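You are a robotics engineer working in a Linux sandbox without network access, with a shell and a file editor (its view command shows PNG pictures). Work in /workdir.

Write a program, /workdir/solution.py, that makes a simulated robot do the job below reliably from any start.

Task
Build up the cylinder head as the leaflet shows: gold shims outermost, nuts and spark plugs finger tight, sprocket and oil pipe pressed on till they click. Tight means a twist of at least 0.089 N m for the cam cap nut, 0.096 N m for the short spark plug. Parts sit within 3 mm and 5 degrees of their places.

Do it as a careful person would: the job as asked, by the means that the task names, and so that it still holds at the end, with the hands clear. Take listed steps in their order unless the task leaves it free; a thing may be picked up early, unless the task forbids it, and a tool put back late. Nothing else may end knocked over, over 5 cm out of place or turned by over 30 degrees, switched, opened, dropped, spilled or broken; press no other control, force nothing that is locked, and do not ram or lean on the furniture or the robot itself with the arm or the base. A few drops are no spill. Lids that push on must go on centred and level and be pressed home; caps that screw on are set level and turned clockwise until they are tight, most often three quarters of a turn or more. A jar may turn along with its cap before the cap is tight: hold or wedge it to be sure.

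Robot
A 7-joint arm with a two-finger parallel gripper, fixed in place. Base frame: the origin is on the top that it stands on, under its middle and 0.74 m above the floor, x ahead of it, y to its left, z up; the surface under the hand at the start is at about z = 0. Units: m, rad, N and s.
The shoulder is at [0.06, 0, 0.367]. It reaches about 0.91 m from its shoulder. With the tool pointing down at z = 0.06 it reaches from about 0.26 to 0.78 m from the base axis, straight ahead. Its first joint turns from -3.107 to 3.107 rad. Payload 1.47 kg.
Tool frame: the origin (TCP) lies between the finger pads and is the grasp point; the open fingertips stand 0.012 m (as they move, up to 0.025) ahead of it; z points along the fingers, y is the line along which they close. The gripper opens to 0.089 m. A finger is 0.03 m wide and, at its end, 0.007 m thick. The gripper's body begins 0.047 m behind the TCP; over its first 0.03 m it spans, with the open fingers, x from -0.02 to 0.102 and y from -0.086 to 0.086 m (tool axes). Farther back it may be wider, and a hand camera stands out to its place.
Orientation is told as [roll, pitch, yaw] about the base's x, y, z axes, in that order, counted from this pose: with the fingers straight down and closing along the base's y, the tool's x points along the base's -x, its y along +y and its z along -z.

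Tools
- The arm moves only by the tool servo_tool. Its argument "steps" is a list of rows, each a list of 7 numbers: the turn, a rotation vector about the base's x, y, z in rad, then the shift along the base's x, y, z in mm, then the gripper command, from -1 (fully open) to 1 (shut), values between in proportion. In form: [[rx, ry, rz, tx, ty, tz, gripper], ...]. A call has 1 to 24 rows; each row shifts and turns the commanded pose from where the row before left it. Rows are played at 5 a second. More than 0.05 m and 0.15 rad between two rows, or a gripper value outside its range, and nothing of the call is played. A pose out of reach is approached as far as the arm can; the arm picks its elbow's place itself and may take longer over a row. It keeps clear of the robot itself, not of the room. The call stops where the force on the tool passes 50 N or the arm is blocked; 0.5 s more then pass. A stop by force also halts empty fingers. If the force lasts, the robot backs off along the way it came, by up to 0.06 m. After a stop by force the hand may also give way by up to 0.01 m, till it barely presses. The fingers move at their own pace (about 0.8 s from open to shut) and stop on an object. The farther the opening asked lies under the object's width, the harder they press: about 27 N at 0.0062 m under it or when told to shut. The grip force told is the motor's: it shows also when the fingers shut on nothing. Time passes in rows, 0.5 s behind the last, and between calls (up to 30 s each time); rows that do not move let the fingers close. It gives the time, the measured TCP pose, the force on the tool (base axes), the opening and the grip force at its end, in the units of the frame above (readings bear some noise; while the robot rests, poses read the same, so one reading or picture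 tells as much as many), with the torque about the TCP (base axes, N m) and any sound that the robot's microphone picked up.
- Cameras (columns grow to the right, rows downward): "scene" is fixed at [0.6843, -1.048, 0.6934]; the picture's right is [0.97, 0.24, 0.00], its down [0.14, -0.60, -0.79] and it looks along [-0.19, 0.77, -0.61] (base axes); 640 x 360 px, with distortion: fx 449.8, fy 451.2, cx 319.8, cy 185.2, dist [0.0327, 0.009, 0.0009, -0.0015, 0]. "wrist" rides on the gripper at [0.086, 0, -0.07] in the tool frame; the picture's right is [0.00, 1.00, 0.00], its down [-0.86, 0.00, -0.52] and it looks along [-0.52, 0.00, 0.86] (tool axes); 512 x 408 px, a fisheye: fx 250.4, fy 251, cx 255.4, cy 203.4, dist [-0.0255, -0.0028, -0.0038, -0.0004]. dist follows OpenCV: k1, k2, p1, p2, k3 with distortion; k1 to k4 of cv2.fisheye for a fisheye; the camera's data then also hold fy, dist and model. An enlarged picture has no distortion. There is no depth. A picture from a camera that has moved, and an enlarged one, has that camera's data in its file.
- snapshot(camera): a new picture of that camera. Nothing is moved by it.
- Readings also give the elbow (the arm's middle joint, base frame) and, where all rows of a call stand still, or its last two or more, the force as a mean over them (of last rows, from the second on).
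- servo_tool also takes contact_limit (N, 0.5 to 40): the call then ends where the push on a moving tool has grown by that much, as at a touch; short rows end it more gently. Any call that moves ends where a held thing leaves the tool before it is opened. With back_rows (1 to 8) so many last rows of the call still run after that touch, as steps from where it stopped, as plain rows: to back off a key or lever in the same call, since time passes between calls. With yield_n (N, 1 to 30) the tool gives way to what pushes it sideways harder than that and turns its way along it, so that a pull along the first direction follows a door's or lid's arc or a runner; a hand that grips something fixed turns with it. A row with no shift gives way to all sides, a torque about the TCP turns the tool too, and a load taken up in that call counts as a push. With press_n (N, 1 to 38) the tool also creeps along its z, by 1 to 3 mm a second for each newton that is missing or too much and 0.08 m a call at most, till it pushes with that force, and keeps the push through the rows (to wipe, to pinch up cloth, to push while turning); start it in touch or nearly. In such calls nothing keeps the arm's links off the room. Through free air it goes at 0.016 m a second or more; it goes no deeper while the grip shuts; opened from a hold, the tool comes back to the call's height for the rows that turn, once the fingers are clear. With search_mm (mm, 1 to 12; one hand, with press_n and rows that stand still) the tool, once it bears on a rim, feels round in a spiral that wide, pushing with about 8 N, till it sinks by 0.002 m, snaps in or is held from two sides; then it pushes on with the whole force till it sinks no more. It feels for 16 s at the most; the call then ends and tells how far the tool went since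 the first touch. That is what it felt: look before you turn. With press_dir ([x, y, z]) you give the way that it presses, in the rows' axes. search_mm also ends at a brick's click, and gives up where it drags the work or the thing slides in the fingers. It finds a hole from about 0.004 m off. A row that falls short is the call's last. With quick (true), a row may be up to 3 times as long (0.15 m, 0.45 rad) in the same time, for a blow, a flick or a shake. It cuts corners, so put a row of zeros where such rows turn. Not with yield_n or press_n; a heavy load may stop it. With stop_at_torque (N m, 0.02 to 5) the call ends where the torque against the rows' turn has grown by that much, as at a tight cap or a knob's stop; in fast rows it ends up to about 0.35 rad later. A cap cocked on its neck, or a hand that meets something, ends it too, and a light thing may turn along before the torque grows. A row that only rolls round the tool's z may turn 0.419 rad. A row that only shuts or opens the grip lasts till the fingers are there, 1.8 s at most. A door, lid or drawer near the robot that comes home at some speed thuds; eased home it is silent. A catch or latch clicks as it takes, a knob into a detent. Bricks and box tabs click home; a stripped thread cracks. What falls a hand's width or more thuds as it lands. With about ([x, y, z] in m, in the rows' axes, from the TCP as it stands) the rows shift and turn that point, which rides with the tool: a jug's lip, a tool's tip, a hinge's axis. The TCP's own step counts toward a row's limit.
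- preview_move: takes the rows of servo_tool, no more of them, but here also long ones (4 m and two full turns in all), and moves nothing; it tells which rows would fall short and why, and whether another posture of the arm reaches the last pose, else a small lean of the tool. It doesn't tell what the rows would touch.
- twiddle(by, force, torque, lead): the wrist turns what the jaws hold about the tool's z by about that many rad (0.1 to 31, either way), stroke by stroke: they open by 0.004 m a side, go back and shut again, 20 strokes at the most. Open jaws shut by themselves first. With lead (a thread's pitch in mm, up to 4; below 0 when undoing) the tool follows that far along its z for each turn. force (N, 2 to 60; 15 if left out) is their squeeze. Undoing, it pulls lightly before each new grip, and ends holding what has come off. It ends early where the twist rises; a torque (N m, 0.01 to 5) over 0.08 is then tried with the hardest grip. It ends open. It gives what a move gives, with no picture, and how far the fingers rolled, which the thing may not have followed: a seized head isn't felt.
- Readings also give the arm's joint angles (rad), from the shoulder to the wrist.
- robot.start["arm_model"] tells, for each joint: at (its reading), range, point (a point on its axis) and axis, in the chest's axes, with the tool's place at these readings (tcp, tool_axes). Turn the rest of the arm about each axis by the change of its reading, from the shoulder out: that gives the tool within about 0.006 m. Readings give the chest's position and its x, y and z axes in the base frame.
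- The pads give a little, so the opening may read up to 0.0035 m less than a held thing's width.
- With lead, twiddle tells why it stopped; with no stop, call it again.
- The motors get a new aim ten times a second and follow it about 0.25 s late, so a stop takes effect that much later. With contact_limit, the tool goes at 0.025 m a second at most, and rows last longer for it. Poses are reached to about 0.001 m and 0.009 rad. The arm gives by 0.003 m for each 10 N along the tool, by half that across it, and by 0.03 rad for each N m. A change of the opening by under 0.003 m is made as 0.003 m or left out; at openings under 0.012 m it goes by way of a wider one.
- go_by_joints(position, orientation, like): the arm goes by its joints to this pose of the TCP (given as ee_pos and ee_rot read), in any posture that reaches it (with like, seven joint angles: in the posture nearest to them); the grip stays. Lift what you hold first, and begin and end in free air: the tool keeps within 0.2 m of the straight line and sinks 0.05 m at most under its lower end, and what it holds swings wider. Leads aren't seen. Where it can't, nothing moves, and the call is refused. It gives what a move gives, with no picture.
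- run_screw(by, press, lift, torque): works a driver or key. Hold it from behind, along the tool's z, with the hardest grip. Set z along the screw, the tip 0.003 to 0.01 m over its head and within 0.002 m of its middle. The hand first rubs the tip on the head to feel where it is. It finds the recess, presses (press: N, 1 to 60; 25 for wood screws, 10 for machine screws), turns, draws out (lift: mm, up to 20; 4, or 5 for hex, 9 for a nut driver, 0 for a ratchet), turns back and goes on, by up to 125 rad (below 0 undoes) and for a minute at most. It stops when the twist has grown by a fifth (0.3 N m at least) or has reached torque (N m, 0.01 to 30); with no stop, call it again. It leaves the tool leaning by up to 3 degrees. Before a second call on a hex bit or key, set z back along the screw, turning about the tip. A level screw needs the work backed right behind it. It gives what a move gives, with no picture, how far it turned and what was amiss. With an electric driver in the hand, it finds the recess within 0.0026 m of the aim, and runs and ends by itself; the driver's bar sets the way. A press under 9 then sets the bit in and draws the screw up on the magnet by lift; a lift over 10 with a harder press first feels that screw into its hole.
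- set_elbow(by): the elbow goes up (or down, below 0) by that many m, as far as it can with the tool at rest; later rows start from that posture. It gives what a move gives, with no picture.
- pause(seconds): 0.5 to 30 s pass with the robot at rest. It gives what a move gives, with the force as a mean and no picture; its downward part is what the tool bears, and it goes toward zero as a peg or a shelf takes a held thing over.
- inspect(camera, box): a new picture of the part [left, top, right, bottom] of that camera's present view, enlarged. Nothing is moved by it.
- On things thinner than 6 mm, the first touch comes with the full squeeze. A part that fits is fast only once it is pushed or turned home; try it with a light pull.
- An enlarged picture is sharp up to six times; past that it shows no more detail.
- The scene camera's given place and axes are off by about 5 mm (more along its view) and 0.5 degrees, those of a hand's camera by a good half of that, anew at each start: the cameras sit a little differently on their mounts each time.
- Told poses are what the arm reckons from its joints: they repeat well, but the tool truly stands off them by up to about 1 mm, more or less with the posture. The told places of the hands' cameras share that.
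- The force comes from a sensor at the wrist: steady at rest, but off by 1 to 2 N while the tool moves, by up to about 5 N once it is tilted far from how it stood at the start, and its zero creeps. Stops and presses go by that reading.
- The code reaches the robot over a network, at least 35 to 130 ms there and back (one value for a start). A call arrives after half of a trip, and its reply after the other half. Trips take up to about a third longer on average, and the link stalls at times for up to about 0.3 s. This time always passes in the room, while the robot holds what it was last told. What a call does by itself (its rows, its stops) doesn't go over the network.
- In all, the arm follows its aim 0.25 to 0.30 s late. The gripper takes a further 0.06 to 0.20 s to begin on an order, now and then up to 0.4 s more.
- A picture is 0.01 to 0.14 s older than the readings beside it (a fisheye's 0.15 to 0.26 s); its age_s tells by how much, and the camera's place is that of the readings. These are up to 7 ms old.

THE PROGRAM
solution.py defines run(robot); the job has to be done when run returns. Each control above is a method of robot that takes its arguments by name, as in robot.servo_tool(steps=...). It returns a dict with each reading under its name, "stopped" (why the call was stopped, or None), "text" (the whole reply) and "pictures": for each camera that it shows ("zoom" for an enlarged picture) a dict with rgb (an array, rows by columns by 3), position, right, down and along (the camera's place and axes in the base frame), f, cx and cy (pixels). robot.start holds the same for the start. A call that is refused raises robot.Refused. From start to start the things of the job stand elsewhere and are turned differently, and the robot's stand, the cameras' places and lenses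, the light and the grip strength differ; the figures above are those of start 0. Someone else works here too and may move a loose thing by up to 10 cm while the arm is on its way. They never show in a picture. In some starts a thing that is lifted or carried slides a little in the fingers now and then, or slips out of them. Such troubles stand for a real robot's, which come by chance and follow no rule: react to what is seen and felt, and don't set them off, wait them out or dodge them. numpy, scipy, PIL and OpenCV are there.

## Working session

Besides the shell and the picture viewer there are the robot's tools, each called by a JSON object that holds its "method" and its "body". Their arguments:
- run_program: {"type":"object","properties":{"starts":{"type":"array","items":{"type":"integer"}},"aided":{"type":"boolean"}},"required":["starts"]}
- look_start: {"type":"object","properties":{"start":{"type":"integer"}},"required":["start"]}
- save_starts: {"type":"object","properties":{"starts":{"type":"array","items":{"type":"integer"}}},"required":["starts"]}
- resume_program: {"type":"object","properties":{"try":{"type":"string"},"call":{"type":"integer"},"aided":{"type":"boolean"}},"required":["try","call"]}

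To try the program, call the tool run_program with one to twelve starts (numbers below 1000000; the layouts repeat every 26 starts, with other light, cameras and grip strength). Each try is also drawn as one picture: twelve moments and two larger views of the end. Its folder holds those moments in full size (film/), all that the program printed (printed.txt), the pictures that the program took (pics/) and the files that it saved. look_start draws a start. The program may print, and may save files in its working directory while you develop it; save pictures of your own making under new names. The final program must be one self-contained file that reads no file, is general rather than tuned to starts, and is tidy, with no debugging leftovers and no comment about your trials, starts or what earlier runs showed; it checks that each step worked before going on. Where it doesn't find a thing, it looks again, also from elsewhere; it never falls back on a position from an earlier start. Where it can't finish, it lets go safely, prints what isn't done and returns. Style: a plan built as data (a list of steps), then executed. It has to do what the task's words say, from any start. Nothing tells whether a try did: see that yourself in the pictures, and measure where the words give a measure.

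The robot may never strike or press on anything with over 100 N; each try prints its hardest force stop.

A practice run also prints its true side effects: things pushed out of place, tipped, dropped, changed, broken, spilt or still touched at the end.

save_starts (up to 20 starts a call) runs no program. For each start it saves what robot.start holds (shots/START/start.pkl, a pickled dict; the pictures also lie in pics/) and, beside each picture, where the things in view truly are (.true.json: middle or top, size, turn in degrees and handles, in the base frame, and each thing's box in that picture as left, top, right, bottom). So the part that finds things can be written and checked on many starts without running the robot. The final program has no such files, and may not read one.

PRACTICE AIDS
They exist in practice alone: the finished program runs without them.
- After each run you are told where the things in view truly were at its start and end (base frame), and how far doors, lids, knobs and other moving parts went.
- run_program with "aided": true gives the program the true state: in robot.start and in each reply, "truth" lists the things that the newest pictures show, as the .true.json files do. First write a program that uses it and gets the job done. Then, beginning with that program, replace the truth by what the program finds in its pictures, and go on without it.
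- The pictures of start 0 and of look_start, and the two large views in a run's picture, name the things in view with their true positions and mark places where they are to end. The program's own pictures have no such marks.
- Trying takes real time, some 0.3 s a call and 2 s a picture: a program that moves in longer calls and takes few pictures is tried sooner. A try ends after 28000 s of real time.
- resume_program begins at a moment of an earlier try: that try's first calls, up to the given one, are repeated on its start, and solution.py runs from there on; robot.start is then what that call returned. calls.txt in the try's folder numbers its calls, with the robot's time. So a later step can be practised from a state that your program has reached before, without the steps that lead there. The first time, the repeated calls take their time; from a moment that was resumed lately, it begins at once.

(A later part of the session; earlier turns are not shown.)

```bash
cd /workdir; cat src/55_scout.py; cat src/47_parts.py
```

```text
# ---------------------------------------------------------------- looking around

KIT_AREA, WIDE_AREA = ((-400, 400), (TABLE_EDGE + 2, 230)), ((-500, 500), (TABLE_EDGE + 2, 330))
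FARTHEST = 860.0    # from the shoulder, for a part that can be taken
STATIONS = [(0, -90), (160, -90), (320, -90), (320, 135), (160, 135), (0, 135), (-160, 135), (-320, 135), (-320, -90), (-160, -90)]
MARKED, PLAIN, DOUBTFUL, ABSENT = 0.085, 0.06, -0.04, -0.3     # evidence for a part, as a share of its girth
SEEN, CLEARLY_SEEN, HEAD_SEEN = 0.45, 0.62, 0.22    # matches at which a thing counts as being where it is expected
HOME = 2.5      # the gap at which a part counts as seated


class Scout:
    """Finds the kit and keeps the bench's picture of it up to date."""

    def __init__(self, bench):
        self.bench, self.hand = bench, bench.hand
        self.mistaken = []      # parts that were not there when looked at from near

    def find_head(self):
        bench, hand = self.bench, self.hand
        hand.line(shift(z=max(0, 345 - hand.aim[2, 3])) @ hand.aim)
        for bench.head in board_guesses(View(hand.robot.start["pictures"]["scene"])):
            middle = apply(bench.head, (0, -20, DECK))
            if not hand.by_joints(hand.arm.solve(bench.viewpoint(middle, 400))):
                bench.travel(bench.viewpoint(middle, 400))
            views = [hand.picture(middle, 160)]
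            fit = find_head(views[0], bench.head)
            if fit.match > 0.55:
                bench.head = levelled(fit.pose)
                views += [bench.look(apply(bench.head, (0, -20, DECK)), 125, 240, *way) for way in ((1.7, -0.3), (-1.7, 0.1))]
                hand.mounting, bench.head = calibrate(views, bench.head)
                return
        raise DeadEnd("the cylinder head was not found")

    def find_head_again(self):
        bench = self.bench
        fit = find_head(bench.look(apply(bench.head, (0, -20, DECK)), 170, 380), bench.head)
        if fit.match > SEEN and distance(fit.pose, bench.head) > 2.5:
            bench.move_head(levelled(fit.pose))

    def survey(self, side=0.0):
        """Looks over the whole bench for the parts that are missing, and after the first time also round about it."""
        bench, views, wide, is_first = self.bench, [], [], self.bench.leaflet is None
        for u, v in STATIONS:
            views.append(bench.look(apply(bench.head, (u, v, BOARD_TOP)), 165 if is_first else 195, 355, side))
            if is_first and v > 0 and abs(u) < 200:
                wide.append(self.hand.picture(apply(bench.head, (u, 270, BOARD_TOP)), 260))
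        if is_first:
            bench.leaflet = find_leaflet(wide, bench.head)
            bench.parts = [Part(kind, bench.head @ kind.homes[0], looks=1) for kind in KINDS.values() if len(kind.homes) == 1]
            for T in bench.head @ SHIMS[0].homes:
                shares = [tint_of(kind, T, views) for kind in SHIMS]
                if max(shares) > 0.3:
                    bench.parts.append(Part(SHIMS[np.argmax(shares)], T, looks=1))
        self.take_stock(views, *(KIT_AREA if is_first else WIDE_AREA), DOUBTFUL)

    def search_near(self, place):
        """Looks for missing parts as far around the place as a thing may be moved."""
        u, v, _ = apply(inv(self.bench.head), place)
        views = [self.bench.look(apply(self.bench.head, (u, v, BOARD_TOP)), 175, 355, side) for side in (-0.7, 0.7)]
        self.take_stock(views, (u - 150, u + 150), (max(v - 150, TABLE_EDGE + 2), v + 150), PLAIN)

    def search_head(self, part):
        """Looks for a part that may have fallen on the head. Tells whether it is there."""
        bench, kind, before = self.bench, part.kind, part.centre
        middle, radius = apply(bench.head, cells_of(kind).mean(0) - 10 * EZ), max(125, 1.4 * kind.shape.radius)
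        views = [self.fitted_to_head(bench.look(middle, radius, 145 + radius, side, slant))
                 for side, slant in ((-0.8, -0.5), (-0.8, 0.4), (0.8, 0.4), (0.8, -0.5))]
        fit = find_on_head(kind, views, bench.head, bench.bodies([part]))
        if fit.evidence < MARKED * kind.shape.girth:
            return False
        part.pose = fit.pose @ kind.twin if kind.twin is not None and fit.pose[2, 2] < 0 else fit.pose
        self.note_look(part, views, before)
        return True

    def search_holders(self, kind, place, reach):
        """Looks for a missing part in its holders within reach of the place. Tells whether it is there."""
        bench = self.bench
        for part in [Part(kind, bench.head @ T) for T in kind.homes]:
            is_vacant = all(np.linalg.norm(other.centre - part.centre) > 12 for other in bench.parts)
            if is_vacant and np.linalg.norm((part.centre - place)[:2]) < reach and self.examine(part):
                bench.parts.append(part)
                return True
        return False

    def take_stock(self, views, x, y, least):
        bench = self.bench

        def convinces(kind, fit):
            centre = apply(fit.pose, kind.shape.centre)
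            mistakes = sum(part.kind is kind and np.linalg.norm(part.centre - centre) < 10 for part in self.mistaken)
            is_in_reach = np.linalg.norm((centre - bench.arm.shoulder)[:2]) < FARTHEST
            return is_in_reach and fit.is_in_sight(kind.shape) and fit.evidence > (least + 0.12 * mistakes ** 2) * kind.shape.girth

        self.forget_missing(views)
        wanted = {kind: kind.count - sum(part.kind is kind for part in bench.parts) for kind in KINDS.values() if kind.rests}
        for kind, fit in find_parts({kind: n for kind, n in wanted.items() if n}, views, bench.head, bench.bodies(), x, y, convinces):
            bench.parts.append(Part(kind, fit.pose))

    def forget_missing(self, views):
        """Drops the loose parts that the pictures show not to be where they were."""
        bench = self.bench
        loose = [part for part in bench.parts if part.kind.rests and not part.fitted and part is not bench.held]
        for view in views:
            view.explain(bench.bodies(loose), bench.head)
        for part in loose:
            shape, near = part.kind.shape, showing(views, part.centre, 25)
            fit = refine(shape, part.pose, near, slack=(2, 2, 0.3, 0.01, 0.01, 0.05), screens=bench.bodies([part]))
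            if fit.evidence < ABSENT * shape.girth:
                bench.parts.remove(part)

    def loose_part(self, kind):
        """A part of that kind that has been seen from near: one astray on the head, else one that gave no trouble and stands upright."""
        bench = self.bench
        for attempt, side in enumerate((1.5, -1.5, 0.7, None)):
            while loose := [part for part in bench.parts if part.kind is kind and not part.fitted]:
                part = min(loose, key=lambda part: part.troubles - 0.9 * abs(part.pose[2, 2]) - 5 * is_on_head(part.centre, bench.head))
                if part.looks or self.verify(part):
                    return part
            if self.search_holders(kind, np.zeros(3), np.inf):
                return bench.parts[-1]
            if attempt == 1 and self.search_head(part := Part(kind, bench.head)):
                bench.parts.append(part)
                return part
            if side:
                self.survey(side)
        raise DeadEnd(f"no {kind.name} was found")

    def lose(self, part):
        self.bench.parts.remove(part)
        if not self.search_holders(part.kind, part.centre, 40 + 2 * part.kind.shape.radius):
            self.search_near(part.centre)

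    def trace_dropped(self, part, step):
        """Finds a part that fell out of the fingers."""
        if np.linalg.norm((part.centre - apply(step.pose_at(self.bench.head, 0), part.kind.shape.centre))[:2]) < 15:
            step.part, part.fitted, part.pose = part, True, step.pose_at(self.bench.head, step.engage)
            self.gauge(step)
        elif not (is_on_head(part.centre, self.bench.head, max(70, part.kind.shape.radius)) and self.trace_on_head(part, step)):
            self.trace_on_bench(part, step)

    def trace_on_head(self, part, step):
        """Tells whether the part is on the head, be it in the way in or astray."""
        if not self.search_head(part):
            return False
        part.fitted = step.is_entered(self.bench.head, part.pose)
        step.part, step.fast = (part, step.fast) if part.fitted else (None, False)
        return True

    def trace_on_bench(self, part, step):
        step.part, step.fast = None, False
        self.lose(part)
        if sum(other.kind is part.kind for other in self.bench.parts) < part.kind.count:
            self.survey()

    def verify(self, part):
        """Examines a loose part, and looks for it round about if it is not there."""
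        try:
            there = self.search_head(part) if is_on_head(part.centre, self.bench.head) else self.examine(part)
        except Setback:
            there = False
        if not there:
            self.disbelieve(part)
        return there

    def disbelieve(self, part):
        self.mistaken.append(part)
        self.lose(part)

    def examine(self, part):
        """Sees from two sides how a loose part lies. Tells whether it is there."""
        bench, kind, before = self.bench, part.kind, part.centre
        radius, others = kind.shape.radius + 25, bench.bodies([part])

        def rated(fit):
            edges = edge_support(kind.shape, fit.pose, views, others)
            merit = (fit.evidence + edges.evidence) / kind.shape.girth - 0.3 * (not is_stable(kind, fit.pose, bench.head, others))
            return merit, fit, edges

        views = [bench.look(before, radius, 160 + radius, *way) for way in ((-0.8, -0.5), (0.8, -0.2))]
        for view in views:
            view.explain(others, bench.head)
        fits = [refine(kind.shape, part.pose, views, (4, 3, 2, 1.2, 0.8), (3, 3, 0.3, 0.01, 0.01, 0.05), screens=others)]
        fits += identify(kind, before, views, bench.head, others, reach=10, tries=9)
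        merit, fit, edges = max(map(rated, fits), key=lambda rating: rating[0])
        is_plain = fit.evidence > PLAIN * kind.shape.girth or edges.match > CLEARLY_SEEN and edges.is_in_sight(kind.shape)
        if not is_plain or kind.tint and tint_of(kind, fit.pose, views) < 0.1:
            return False
        if edges.match < 0.7:   # it may lie on top of something
            raised = [rated(refine(kind.shape, shift(z=z) @ fit.pose, views, (5, 3, 2, 1.2, 0.8), screens=others)) for z in (0, 8, 16)]
            fit = max([(merit + 0.3, fit), *raised], key=lambda rating: rating[0])[1]
        turned = kind.twin is not None and fit.pose[:3, 2] @ part.pose[:3, 2] < -0.5
        part.pose = fit.pose @ kind.twin if turned else fit.pose
        self.note_look(part, views, before)
        return True

    def note_look(self, part, views, place_before):
        if part.kind.hollow:
            self.tell_ends(part, views)
        if part.kind.lobed:
            self.tell_roll(part, views)
        part.looks = 1 + part.looks * (np.linalg.norm(part.centre - place_before) < 3)

    def tell_ends(self, part, views):
        bench, others = self.bench, self.bench.bodies([part])
        vote = right_way_round(part.kind, part.pose, views, others)
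        along = wrap(heading_of(part.pose[:, 2]) - bench.arm.outward(part.centre))
        for side, slant in itertools.product([wrap(2 * along) / 2], (-0.7, 0.6)):
            if abs(vote) < 25:
                vote += right_way_round(part.kind, part.pose, [bench.look(part.centre, 30, 180, side, slant)], others)
        if vote < 0:
            part.pose = part.pose @ part.kind.twin

    def tell_roll(self, part, views):
        shape, others = part.kind.shape, self.bench.bodies([part])
        part.pose = max(part.pose @ rolls(ROUND), key=lambda T: edge_support(shape, T, views, others).evidence)

    def track(self, part):
        """Corrects the pose of the part under the hand. Tells whether it is still there, as far as can be seen."""
        shape = part.kind.shape
        view = self.hand.picture(part.centre, shape.radius + 15)
        fit = refine(shape, part.pose, [view], slack=(3, 3, 0.2, 0.01, 0.01, 0.03), screens=self.bench.bodies([part]))
        if not fit.is_in_sight(shape):
            return True
        if fit.match < SEEN or part.kind.tint and tint_of(part.kind, fit.pose, [view]) < 0.05:
            return False
        part.pose = fit.pose
        return True

    def sight_grip(self):
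        """Sees how the part sits in the fingers while it still lies where it was. Tells whether it was seen there."""
        bench, kind = self.bench, self.bench.held.kind
        view = self.hand.picture(apply(self.hand.tool @ bench.in_hand, kind.shape.centre), kind.shape.radius + 10)
        T, slack = view.tool @ bench.in_hand, (1.5, 1.5, 0.2, 0.01 + kind.sway, 0.01, 0.01)
        fit = refine(kind.shape, T, [view], (2, 1.2, 0.8), slack, levelled(T)[:3, :3], bench.bodies())
        if fit.match > SEEN:
            bench.in_hand = inv(view.tool) @ fit.pose
        return fit.match > SEEN

    def sight_slip(self, view):
        """Sees whether the held part has slid or swung between the pads."""
        bench, shape, sway, axes = self.bench, self.bench.held.kind.shape, self.bench.held.kind.sway, view.tool[:3, :3]
        T, screens, pinch = view.tool @ bench.in_hand, bench.bodies(), apply(view.tool, (0, 0, 18))
        firm = refine(shape, T, [view], (1.2, 0.8), (0.15, 0.15 + 10 * sway, 0.15, 0.002 + sway / 2, 0.002, 0.002), axes, screens)
        starts = [pose(-drop * retreat_of(view.tool)) @ turned_about(firm.pose, pinch, swing * axes[:, 1])
                  for drop, swing in ((0, 0), (3, 0), (7, 0), (0, 0.12), (0, -0.12), (0, 0.25), (0, -0.25))]
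        slid = max((refine(shape, S, [view], slack=(1, 0.3, 3, 0.004, 0.15, 0.004), axes=axes, screens=screens) for S in starts),
                   key=lambda fit: fit.evidence)
        moved = np.linalg.norm(apply(slid.pose, shape.corners) - apply(T, shape.corners), axis=1).max()
        marked = moved > 2.5 or np.linalg.norm(rotvec_between(T, slid.pose)) > 0.09
        bench.in_hand = inv(view.tool) @ (slid if marked and slid.match > max(firm.match + 0.12, SEEN) else firm).pose

    def sight_head(self, view):
        """The head frame as this picture shows it."""
        bench = self.bench
        screens = [(part.kind.shape, part.pose) for part in bench.parts if part.fitted and part is not bench.held]
        screens += [(bench.held.kind.shape, view.tool @ bench.in_hand)] if bench.held else []
        return refine(HEAD, bench.head, [view], (4, 3, 2, 1.2, 0.8), (3, 3, 0.3, 0.002, 0.002, 0.005), screens=screens)

    def fitted_to_head(self, view):
        """The view, with its camera placed by how the head shows in it."""
        head = self.sight_head(view)
        if head.match > HEAD_SEEN:
            view.camera = self.bench.head @ inv(head.pose) @ view.camera
        return view

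    def sight_seat(self, step):
        """The head frame and the held part's pose, both from one picture."""
        bench, shape = self.bench, step.kind.shape
        view = self.hand.picture(apply(step.pose_at(bench.head, step.engage), shape.centre), max(65, shape.radius + 20))
        self.sight_slip(view)
        fit = self.sight_head(view)
        if fit.match < HEAD_SEEN:
            raise Setback("the head is not where it was")
        if distance(fit.pose, bench.head) > 2.5:
            bench.move_head(levelled(fit.pose))
        return fit.pose, view.tool @ bench.in_hand

    def gauge(self, step):
        """Sees how far the part that was let go is from its seat."""
        bench, part, shape = self.bench, step.part, step.kind.shape
        radius, others, views = max(50, shape.radius + 15), bench.bodies([part]), []
        gaps = np.linspace(0, max(step.gap_of(bench.head, part.pose)[0], step.thread, 3), 3)
        axes, angles = step.axes(bench.head), headings(360, 30) if part.kind.lobed else headings(60 if step.thread else 1, 20)
        for way in (None, (1.3, -0.5), (-1.3, -0.5)):
            view = bench.look(part.centre, radius, 150 + radius, *way) if way else self.hand.picture(part.centre, radius)
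            views.append(self.fitted_to_head(view))
            starts = [step.pose_at(bench.head, gap) @ rot_z(roll) for gap in gaps for roll in angles]
            fit = max((refine(shape, T, views, (2, 1.2, 0.8), (0.3, 0.3, 3, 0.01, 0.01, 0.01), axes, others) for T in starts),
                      key=lambda fit: fit.evidence)
            if not step.guided:
                beside = slide(shape, step.pose_at(bench.head, 1), views, 14)[1]
                beside = refine(shape, beside, views, slack=(3, 3, 1, 0.05, 0.05, 0.05), screens=others)
                fit = beside if beside.match > fit.match + 0.12 else fit
            seen = fit.match > SEEN and not (part.kind.tint and tint_of(part.kind, fit.pose, views) < 0.05)
            if seen and step.has_reached(bench.head, fit.pose, HOME + step.thread * (not step.fast)):
                break
        if seen:
            part.pose = fit.pose
        if not (seen and step.has_reached(bench.head, part.pose, step.thread + step.play + 1)) and not self.trace_on_head(part, step) and not seen:
            self.trace_on_bench(part, step)
        if not step.part:
            raise Setback("it is not on its seat")

def ground(points):
    """The height of the table or the board under points of the head frame."""
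    return BOARD_TOP * ((np.abs(points[..., 0]) < BOARD_X[1]) & (points[..., 1] > BOARD_Y[0]) & (points[..., 1] < BOARD_Y[1]))


def resting(shape, attitude):
    """The pose in that attitude with the weight over the origin and the lowest point on z = 0."""
    return shift(*-apply(attitude, shape.balance)[:2], -apply(attitude, shape.corners)[:, 2].min()) @ attitude


def showing(views, point, border=0):
    return [view for view in views if view.shows(view.project(point), border)]


def tinted(kind, views, points, anywhere=False):
    """How much of the kind's colour shows around the points, from 0 to 1, in the view that shows most."""
    shares = [np.zeros(points.shape[:2])]
    for view in views if kind.tint else ():
        colour = np.clip((np.log(view.rgb + np.float32(12)) @ np.float32(kind.tint) - 0.85) / 0.3, 0, 1)
        blur = 4 * view.scale_at(points.mean((0, 1)))
        shares.append(view.sample(cv2.GaussianBlur(colour * (view.free | anywhere), (0, 0), blur), view.project(points)))
    return np.max(shares, axis=0)


def sweep(kind, views, head, x, y):
    """Places in the ranges (head frame) where a part of that kind may lie, the likeliest first."""
    grain, tile, found = 2.0, 100, []
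    poses = [resting(kind.shape, rot_z(a) @ attitude) for attitude, angles in kind.rests for a in angles]
    for u, v in itertools.product(np.arange(*x, tile), np.arange(*y, tile)):
        places = grid((u - 4, u + tile + 4), (v - 4, v + tile + 4), 0, grain)
        places[..., 2] = ground(places)
        middle = np.array([u + tile / 2, v + tile / 2, 8])
        near = showing(views, apply(head, middle), -60)
        moves = (places - middle) @ head[:3, :3].T
        score = np.max([match_map(kind.shape, head @ pose(middle) @ T, near, moves, grain) for T in poses], axis=0)
        score += 100 * tinted(kind, near, apply(head, places + (0, 0, 6)))
        peaks = (score >= cv2.dilate(score, np.ones((9, 9)))) & (score > 15)
        found += zip(score[peaks], apply(head, places[peaks]))
    places = np.array([place for _, place in sorted(found, key=lambda f: -f[0])])
    return [p for k, p in enumerate(places) if (np.linalg.norm(places[:k, :2] - p[:2], axis=1) > 0.5 * kind.shape.radius + 4).all()]


def nearness(points, bodies):
    """A lower bound of each point's distance from the bodies, below 0 inside."""
    return np.min([shape.distance(apply(inv(T), points)) for shape, T in bodies], axis=0)


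def is_stable(kind, T, head, bodies):
    """Whether a part at that pose lies flat, or else has the board's edge or another thing to lean on."""
    points = apply(T, kind.shape.skin)
    return ((kind.ups @ T[2, :3]).max() > 0.9994 or np.ptp(ground(apply(inv(head), points))) > 0
            or nearness(points, bodies).min() < 3)


def identify(kind, place, views, head, screens, reach=8, tries=4):
    """The likeliest ways in which a part of that kind lies near the place."""
    shape, local = kind.shape, apply(inv(head), place)
    views = showing(views, place, -10)
    guesses = []
    for height in np.unique(ground(local + box((-1, 1), (-1, 1), (0,)) * shape.radius)):
        for k, (attitude, angles) in enumerate(kind.rests + kind.props):
            slid = [slide(shape, shift(*place[:2], height) @ resting(shape, rot_z(a) @ attitude), views, reach, 1.5) for a in angles]
            scores = np.array([score for score, _ in slid])
            peaks = np.flatnonzero(scores >= np.maximum(np.roll(scores, 1), np.roll(scores, -1)))
            guesses += [(*slid[peak], k >= len(kind.rests)) for peak in peaks]
    guesses.sort(key=lambda g: -g[0] * (0.9 if g[2] else 1))
    return [refine(shape, T, views, slack=(9, 9, 3, 0.1, 0.1, 0.3) if is_propped else (9, 9, 0.15, 0.003, 0.003, 0.3), screens=screens)
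            for _, T, is_propped in guesses[:tries]]


def find_parts(wanted, views, head, bodies, x, y, convinces):
    """Looks for so many parts of each kind in the ranges (head frame) and gives the likeliest: (kind, fit)."""
    for view in views:
        view.explain(bodies, head)
    fits = [(kind, max(identify(kind, place, views, head, bodies), key=lambda fit: fit.evidence))
            for kind, count in wanted.items() for place in sweep(kind, views, head, x, y)[:count + 4]]
    found = []
    for kind, fit in sorted(fits, key=lambda f: -f[1].evidence / np.sqrt(f[0].shape.girth)):
        others = bodies + [(BOARD, head)] + [(k.shape, f.pose) for k, f in found]
        missing = wanted[kind] > sum(k is kind for k, _ in found)
        if missing and convinces(kind, fit) and (nearness(apply(fit.pose, kind.shape.core), others) < 0).mean() < 0.25:
            found.append((kind, fit))
    return found


@lru_cache
def attitudes_of(kind):
    """The attitudes in which the part rests, and enough others to come near to any in which it may lean."""
    if kind.lobed:  # the camshaft is too long to turn far as it falls
        return [rot_z(a) @ rot_y(b) @ ALONG_X @ pose(-kind.shape.centre) for a, b in itertools.product(np.arange(-7, 8) / 25, repeat=2)]
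    ends = [np.eye(4)] + [kind.twin] * (kind.twin is not None)
    alike = Rotation.from_matrix([(end @ S)[:3, :3] for end in ends for S in kind.symmetries])
    found = [Rotation.from_matrix((rot_z(a) @ attitude)[:3, :3]) for attitude, angles in kind.rests for a in angles]
    pool = Rotation.random(20000, random_state=0)
    pool = pool[(pool.as_matrix()[:, 2] @ np.vstack([kind.ups, EZ]).T).max(1) > 0.7].as_quat()
    for attitude in found:
        pool = pool[np.abs(pool @ (attitude * alike).as_quat().T).max(1) < np.cos(0.13)]
        if attitude is found[-1] and len(pool):
            found.append(Rotation.from_quat(pool[0]))
    return [pose(rotation=attitude.as_matrix()) @ pose(-kind.shape.centre) for attitude in found]


def cells_of(kind):
    """The middles of the cells in which a part that fell is looked for: over the head, and for the camshaft as far as its holder."""
    return box((20,), (-20, 56, 132), (44, 80, 116)) if kind.lobed else box((-85, -25, 35, 95), (-55, 20), (80, 116))


def find_on_head(kind, views, head, bodies):
    """The likeliest way in which a part of that kind lies on the head, whichever way up."""
    shape, grain, guesses = kind.shape, np.clip(kind.shape.radius / 12, 2, 4), []
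    cell = box(*(np.arange(-half, half, grain) for half in (30, 38, 18))) @ head[:3, :3].T
    for view in views:
        view.explain_head(bodies, head)
    for middle in apply(head, cells_of(kind)):
        gaps = nearness(middle + cell, bodies)
        moves = cell[None, (gaps > -3) & (gaps < shape.radius + 2)]
        if moves.size:
            colour, best = 60 * tinted(kind, views, middle + moves), []
            for T in pose(rotation=head[:3, :3]) @ attitudes_of(kind):
                score = (match_map(shape, pose(middle) @ T, views, moves, grain) + colour)[0]
                best.append((score.max(), pose(middle + moves[0, score.argmax()]) @ T))
            guesses += sorted(best, key=lambda guess: -guess[0])[:8]
    fits = [refine(shape, T, views, (2 * grain, 3, 2, 1.2, 0.8), screens=bodies) for _, T in sorted(guesses, key=lambda guess: -guess[0])[:40]]

    def is_borne(fit):
        core = apply(fit.pose, shape.core)
        sunk = (nearness(core, bodies) < 0) & (nearness(core, [(HOLES, head)]) > 0)
        return sunk.mean() < 0.2 and nearness(apply(fit.pose, shape.skin), bodies).min() < 4

    return max(filter(is_borne, fits), key=lambda fit: fit.evidence, default=Fit(head))


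def edge_support(shape, T, views, screens, reaches=(1.2, 0.8)):
    """How well the edges alone bear out the pose, when each picture may shift it a little."""
    fits = [refine(shape, T, [view], reaches, (1, 1, 1, 0.02, 0.02, 0.02), screens=screens) for view in views]
    found, length = sum(fit.match * fit.length for fit in fits), sum(fit.length for fit in fits)
    return Fit(T, found / max(length, 1e-6), (found - CHANCE * length) / 1.5, length)


def right_way_round(kind, T, views, screens):
    """By how much the pictures speak for the pose rather than for its twin."""
    this, other = (edge_support(kind.shape, guess, views, screens, (1.2, 0.8, 0.4)) for guess in (T, T @ kind.twin))
    return this.evidence - other.evidence


def tint_of(kind, T, views):
    return tinted(kind, views, apply(T, kind.shape.centre)[None, None], anywhere=True).item()
```

```bash
cd /workdir; cat src/60_grasp.py
```

```text
# ---------------------------------------------------------------- choosing how to take a part and where to put it

HOVER = 40.0
LEAN_RANGE, LEAST_HANDY_LEAN = np.radians((-52, 63)), np.radians(-36)
# Room beside each pad, distance of the hand from other things, and the dislike of having no more than that.
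ROOMS = ((2.0, -4.0, 3.0), (2.5, 0.3, 1.0), (4.0, 1.2, 0.25), (5.0, 3.0, 0.0))
SET_DOWN_COST, AWKWARD = 1.2, 2.5
LOBES_CLEAR = np.radians([*range(-90, 91, 15), 180])    # the rolls at which no lobe keeps the camshaft off its saddles


@dataclass(eq=False)
class Hold:
    tool: np.ndarray    # in the part's frame
    width: float
    cost: float = 0.0
    skew: float = 0.0   # how much wider than that the part is until the pads have turned it square

    def boxes(self, gap):
        return hand_boxes(self.width, self.width + self.skew + 2 * gap)

    @property
    def axial(self):
        return abs(self.tool[2, 2]) > 0.997 and np.hypot(*apply(self.tool, (0, 0, 20))[:2]) < 2.2


@dataclass
class Stance:
    tool: np.ndarray
    opening: float
    cost: float
    way: np.ndarray     # from there to where the hand hovers before and after


@dataclass
class Move:
    hold: Hold
    pick: Stance
    put: Stance
    in_hand: np.ndarray     # the part in the tool frame
    to_seat: bool = False

    @property
    def cost(self):
        return self.hold.cost + self.pick.cost + self.put.cost


@lru_cache
def holds_of(kind):
    """Every way of pinching the part in which nothing but the pads touches it."""
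    holds = []
    for point, closing, width, dislike in kind.pinches:
        frame = pose(point) @ turn(align(EY, closing) if closing[1] > -1 else PI * EZ)
        boxes = hand_boxes(width + 1.5, width + 1.5)
        for swing, aside, bite in itertools.product(headings(360, 10), (0, -6, 6, -11, 11), kind.bites):
            tool = frame @ rot_y(swing) @ shift(-aside, 0, bite - finger_reach(width))
            if not touches(boxes, apply(inv(tool), kind.shape.skin), 0 * HAND_MARGINS):
                holds.append(Hold(tool, width, dislike + 0.003 * aside ** 2 + 0.02 * (max(kind.bites) - bite)))
    return holds


def retreat_of(tool):
    """The way out of a pinch: as nearly upward as the pads allow."""
    return unit(EZ - tool[2, 1] * tool[:3, 1])


def settled(kind, T, head):
    """How a part that is let go at that pose comes to lie."""
    up = T[:3, :3] @ kind.ups[np.argmax(kind.ups @ T[2, :3])]
    weight = apply(T, kind.shape.balance)
    return shift(*weight[:2], ground(apply(inv(head), weight))) @ resting(kind.shape, turn(align(up, EZ)) @ pose(rotation=T[:3, :3]))


class Planner:
    def __init__(self, bench):
        self.bench, self.arm = bench, bench.arm
        self.shunned = []   # tool poses at which something went wrong

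    def ranked(self, tools, extra=0.0):
        """The tool poses that the arm may well reach, the handiest first: (cost, pose)."""
        x, y, z, place = np.moveaxis(tools[:, :3], -1, 0)
        lean, bank = np.arctan2(x[:, 2], -z[:, 2]), np.arcsin(y[:, 2].clip(-1, 1))
        wrist = (place - 200 * z - self.arm.shoulder)[:, :2]
        side = np.abs(wrap(heading_of(y.T) + PI / 2 - heading_of(wrist.T)))
        stretch = self.arm.stretch(tools)
        cost = extra + lean ** 2 * np.where(lean < 0, 1.6, 0.8) + 5 * bank ** 2 + 0.04 * side ** 2
        cost += 2 * (side - 2.6).clip(0) + 6 * (np.abs(stretch - 0.67) - 0.25).clip(0) + (lean < LEAST_HANDY_LEAN)
        for T in self.shunned:
            cost += 0.8 * np.exp(-(((tools - T)[:, :3] / (0.5, 0.5, 0.5, 15)) ** 2).sum((1, 2)))
        valid = ((LEAN_RANGE[0] < lean) & (lean < LEAN_RANGE[1]) & (np.abs(bank) < 0.7) & (side < 3.0)
                 & (stretch < FULL_STRETCH) & (np.linalg.norm(wrist, axis=1) > NEAREST_WRIST))
        return [(cost[k], tools[k]) for k in np.argsort(cost) if valid[k]]

    def room(self, tool, hold, cloud, way=None, way_in=np.zeros(3)):
        """The best stance at the pose that the hand can get to and leave that way (else upward), and get to from `way_in`."""
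        stance, way = None, HOVER * retreat_of(tool) if way is None else way
        path = [s * way for s in (0, 0.3, 0.6, 1)] + [way + 40 * EZ] + [way_in, way_in / 2] * int(way_in.any())
        for gap, margin, dislike in ROOMS:
            boxes = hold.boxes(gap)
            if not all(self.bench.is_clear(pose(offset) @ tool, boxes, cloud, margin, min(margin, 0.3)) for offset in path):
                break
            stance = Stance(tool, hold.width + hold.skew + 2 * gap, dislike, way)
        return stance

    def comes_free(self, part, way, cloud):
        """Whether the part, taken out that way and then upward, gets past what hangs over it. It slides off a stud."""
        shape = part.kind.shape
        roof = cloud[cloud[:, 2] > apply(part.pose, shape.corners)[:, 2].max() + 1]
        roof = roof[np.linalg.norm((roof - part.centre)[:, :2], axis=1) < shape.radius + np.linalg.norm(way[:2])]
        roof = roof[nearness(roof, [(STUDS, self.bench.head)]) > 0.5]
        path = [s * way for s in (0.3, 0.6, 1)] + [way + z * EZ for z in (12, 24, 36, 48)]
        return part.fitted or not any((shape.distance(apply(inv(part.pose), roof - offset)) < -1.5).any() for offset in path)

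    def room_to_take(self, part, tool, hold, cloud):
        """The best stance for lifting the part. A banked hand may instead lift it straight up, one that leans far draw it back."""
        best, up, back = None, retreat_of(tool), np.cross(tool[:3, 1], retreat_of(tool))
        for way, dislike, is_open in ((HOVER * up, 0, True), (HOVER * EZ, 0.3, 0.1 < abs(tool[2, 1]) < 0.3),
                                      (6 * up - 55 * back * np.sign(back @ tool[:3, 2]), 0.8, tool[2, 2] > -0.8)):
            stance = is_open and (best is None or best.cost > 1) and self.room(tool, hold, cloud, way)
            if stance and self.comes_free(part, way, cloud) and (best is None or stance.cost + dislike < best.cost):
                best = replace(stance, cost=stance.cost + dislike)
        return best

    def best_stance(self, ranked, part, hold, cloud, limit, taking=False, way_in=np.zeros(3), dislike=lambda T: 0):
        best, screens = None, [(shape, inv(T)) for shape, T in self.bench.bodies([part]) if shape.radius > 100]
        for cost, tool in ranked:
            if cost >= limit:
                break
            stance = self.room_to_take(part, tool, hold, cloud) if taking else self.room(tool, hold, cloud, way_in=way_in)
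            if stance:
                hover = pose(stance.way) @ tool
                points, eye = apply(tool @ inv(hold.tool), part.kind.shape.core[:8]), apply(hover, CAMERA[:3, 3])
                hidden = np.any([shape.hides(apply(S, points), apply(S, eye)) for shape, S in screens], axis=0)
                stance.cost += cost + 1.2 * hidden.mean() * (not way_in.any())
                stance.cost += stance.cost < limit and dislike(tool @ inv(hold.tool))
                if stance.cost < limit and all(self.bench.posture(T, cloud) is not None for T in (tool, hover, pose(way_in) @ tool)):
                    best, limit = stance, stance.cost
        return best

    def choose(self, part, holds, puts_for, limit=np.inf, **terms):
        """The cheapest move; `puts_for` ranks the tool poses at which a hold may put the part."""
        cloud, options, best = self.bench.obstacles([part]), [], None
        for hold in holds:
            picks = self.ranked(part.pose @ part.kind.symmetries @ hold.tool)
            puts = picks and puts_for(hold)
            if puts:
                options.append((hold.cost + picks[0][0] + puts[0][0], hold, picks, puts))
        for least, hold, picks, puts in sorted(options, key=lambda option: option[0]):
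            if least >= limit:
                break
            pick = self.best_stance(picks, part, hold, cloud, limit - hold.cost - puts[0][0], taking=True)
            put = pick and self.best_stance(puts, part, hold, cloud, limit - hold.cost - pick.cost, **terms)
            if put:
                best = Move(hold, pick, put, inv(pick.tool) @ part.pose)
                limit = best.cost
        return best

    def move_for(self, part, step):
        """Straight to the seat where that is handy, else first to a better place or attitude on the bench."""
        direct = self.to_seat(part, step)
        if direct and (part.fitted or len(part.kind.homes) == 1 or direct.cost < AWKWARD + part.troubles):
            return direct
        return self.move_aside(part, step, direct)

    def move_aside(self, part, step, rival=None):
        move = self.to_bench(part, step, holds_of(part.kind), rival) or rival
        if move is None or move.pick.cost > AWKWARD:
            move = self.to_bench(part, step, self.odd_holds(part), move) or move
        return move

    def odd_holds(self, part):
        """Shallow and skewed pinches, for a part that lies where the plain ones can't get it."""
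        kind, holds, rng = part.kind, [], np.random.default_rng(part.troubles)
        skin, cloud = apply(part.pose, kind.shape.skin), self.bench.obstacles([part])
        for _ in range(50000):
            point, closing, width, dislike = kind.pinches[rng.integers(len(kind.pinches))]
            frame = part.pose @ rng.choice(kind.symmetries) @ pose(point)
            closing = frame[:3, :3] @ closing
            skew, lean, aside, bite = rng.uniform((-0.7, LEAST_HANDY_LEAN, -13, 2.5), (0.7, 0.9, 13, 6))
            heading = heading_of(closing) + rng.choice((-PI / 2, PI / 2)) + skew * abs(skew) / 0.7
            bank = turn(align(unit(closing * (1, 1, 0)), closing) * rng.integers(2)) if abs(closing[2]) < 0.55 else np.eye(4)
            tool = pose(frame[:3, 3]) @ bank @ downward(heading, lean) @ shift(-aside, 0, bite - finger_reach(width))
            if abs(closing @ tool[:3, 2]) < 0.4 and self.ranked(tool[None]):
                x, y, z = apply(inv(tool), skin).T
                span = 2 * np.abs(y[(np.abs(x) < 16) & (z < finger_reach(width) + 1)]).max(initial=width / 2)
                dislike += 0.003 * aside ** 2 + 0.2 * (6 - bite) + 2 * skew ** 2 + (span - width) / 8
                hold = Hold(inv(part.pose) @ tool, width, dislike, span - width)
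                if span < 80 and self.room_to_take(part, tool, hold, cloud):
                    holds.append(hold)
            if len(holds) == 120:
                break
        return holds

    def to_seat(self, part, step, limit=np.inf):
        bench, holds = self.bench, holds_of(part.kind)
        if step.thread and (part.fitted or not step.stands):
            holds = next(filter(None, (self.holds_to_screw(part, step, spare) for spare in (2, 1, 0, -1.5))), [])
        angles = LOBES_CLEAR if part.kind.lobed else headings(360, 360 / (ROUND if step.thread else part.kind.spins))
        seats = step.pose_at(bench.head, step.thread + step.play - 1.5) @ np.array([rot_z(a) for a in angles])
        move = self.choose(part, holds, lambda hold: self.ranked(seats @ hold.tool, part.kind.lobed * 0.4 * angles ** 2), limit,
                           way_in=step.out(bench.head) * step.standoff)
        return move and replace(move, to_seat=True)

    def holds_to_screw(self, part, step, spare):
        """The holds in which the fingers can turn the part home with so many mm to spare below them."""
        cloud, homes = self.bench.obstacles([part]), step.pose_at(self.bench.head, -spare) @ rolls(12)
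        return [hold for hold in holds_of(part.kind)
                if hold.axial and all(self.bench.is_clear(T, hold.boxes(4), cloud, -1, 0) for T in homes @ hold.tool)]

    def to_press(self, part):
        """The stance in which the shut fingertips bear on the top of a fitted part."""
        hold = Hold(shift(z=part.kind.shape.corners[:, 2].max() + finger_reach(0)) @ INVERTED, 0)
        return self.best_stance(self.ranked(part.pose @ rolls(4) @ hold.tool), part, hold, self.bench.obstacles([part]), np.inf)

    def to_bench(self, part, step, holds, rival):
        """A move, cheaper than the rival, that sets the part down on a free spot, as nearly in its final attitude as may be."""
        if not part.kind.rests:
            return None
        spots, top, cloud, known = self.free_spots(part), step.seat[2, :3], self.bench.obstacles([part]), {}

        def dislike(T):
            T = settled(part.kind, T, self.bench.head)
            key = tuple(np.r_[apply(T, part.kind.shape.balance) / 20, 5 * T[:3, :3] @ top].round())
            if key not in known:
                known[key] = 0 if abs(T[2, :3] @ top) > 0.5 else self.cost_of_lying(part, T, step, cloud)
            return known[key]

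        limit = rival.cost if rival else np.inf
        return self.choose(part, holds, lambda hold: self.bench_puts(part, hold, spots, top), limit, dislike=dislike)

    def cost_of_lying(self, part, T, step, cloud):
        """How hard it is to go on with a part that is left lying at that pose: it must be stood up, or go straight to its seat."""
        top = step.seat[2, :3]
        if (part.kind.ups @ top).max() < 0.5:
            before, part.pose = part.pose, T
            onward, part.pose = self.to_seat(part, step, AWKWARD - 0.3), before
            return 0 if onward else AWKWARD
        probe = pose(apply(T, part.kind.shape.centre) + 3 * EZ) @ downward(heading_of(T[:3, :3] @ top), -0.5) @ shift(z=-25)
        handy = self.ranked(probe[None])
        is_open = handy and handy[0][0] < 0.8 and self.room(probe, Hold(probe, 30), cloud)
        return 0 if is_open and self.bench.posture(probe, cloud) is not None else np.inf

    def put_away(self, part, hold, step):
        """Where a part that is in the hand may be set down; None for one that is better put back."""
        puts = [] if len(part.kind.homes) == 1 else self.bench_puts(part, hold, self.free_spots(part), step.seat[2, :3])
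        return self.best_stance(puts, part, hold, self.bench.obstacles([part]), np.inf)

    def bench_puts(self, part, hold, spots, top):
        """Ranked tool poses that set the part down. It may be let go leaning by less than would topple it."""
        kind, found = part.kind, []
        frames = np.array([pose(spot) @ roll for spot in spots for roll in rolls(ROUND)]).reshape(-1, 4, 4)
        turns, corners = np.arccos((kind.ups @ top).clip(-1, 1)), corners_of(hold.boxes(4))
        for (x, y, z), still_to_turn in zip(kind.ups @ hold.tool[:3, :3], turns - turns.min()):
            lean = np.arctan2(x, -z)
            for left in np.radians((0, 10, 20, 28)) if abs(y) < 0.05 else ():
                tool = downward(0, lean - np.sign(lean) * left)
                tool = pose(resting(kind.shape, tool @ inv(hold.tool))[:3, 3] - (tool @ inv(hold.tool))[:3, 3]) @ tool
                if left <= abs(lean) and (apply(tool, corners)[:, 2] > np.repeat(HAND_MARGINS, 8) + 1).all():
                    found += self.ranked(frames @ tool, 3 * left ** 2 + 4 * still_to_turn + SET_DOWN_COST)
        return sorted(found, key=lambda put: put[0])

    def free_spots(self, part):
        """A few places with room all round, well within reach and near the part."""
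        bench = self.bench
        local = grid((-420, 421), (-100, 230), 0, 15).reshape(-1, 3)
        local[:, 2] = ground(local)
        around = box((-1, 1), (-1, 1), (0,)) * (part.kind.shape.radius + 12)
        local = local[(ground(local[:, None] + around) == local[:, 2:]).all(1) & (OVERHANG.distance(local) > 15)]
        places, cloud = apply(bench.head, local), bench.obstacles([part])
        room = cKDTree(cloud[cloud[:, 2] > BOARD_TOP + 1, :2]).query(places[:, :2])[0] - part.kind.shape.radius
        reach = np.linalg.norm((places - self.arm.shoulder)[:, :2], axis=1)
        cost = (np.linalg.norm(places - part.centre, axis=1) / 400 / max(part.troubles, 1) + (60 - room).clip(0) / 20 + (130 - room).clip(0) / 200
                + (np.abs(reach - 500) - 120).clip(0) / 50 + (local[:, 2] == 0) * (0.4 + (-40 - local[:, 1]).clip(0) / 50))
        spots = []
        for k in np.argsort(cost):
            is_apart = all(np.linalg.norm(places[k] - spot) > 50 + 25 * len(spots) for spot in spots)
            if len(spots) < 6 and room[k] > 20 and reach[k] > 280 and is_apart:
                spots.append(places[k])
        return spots
```

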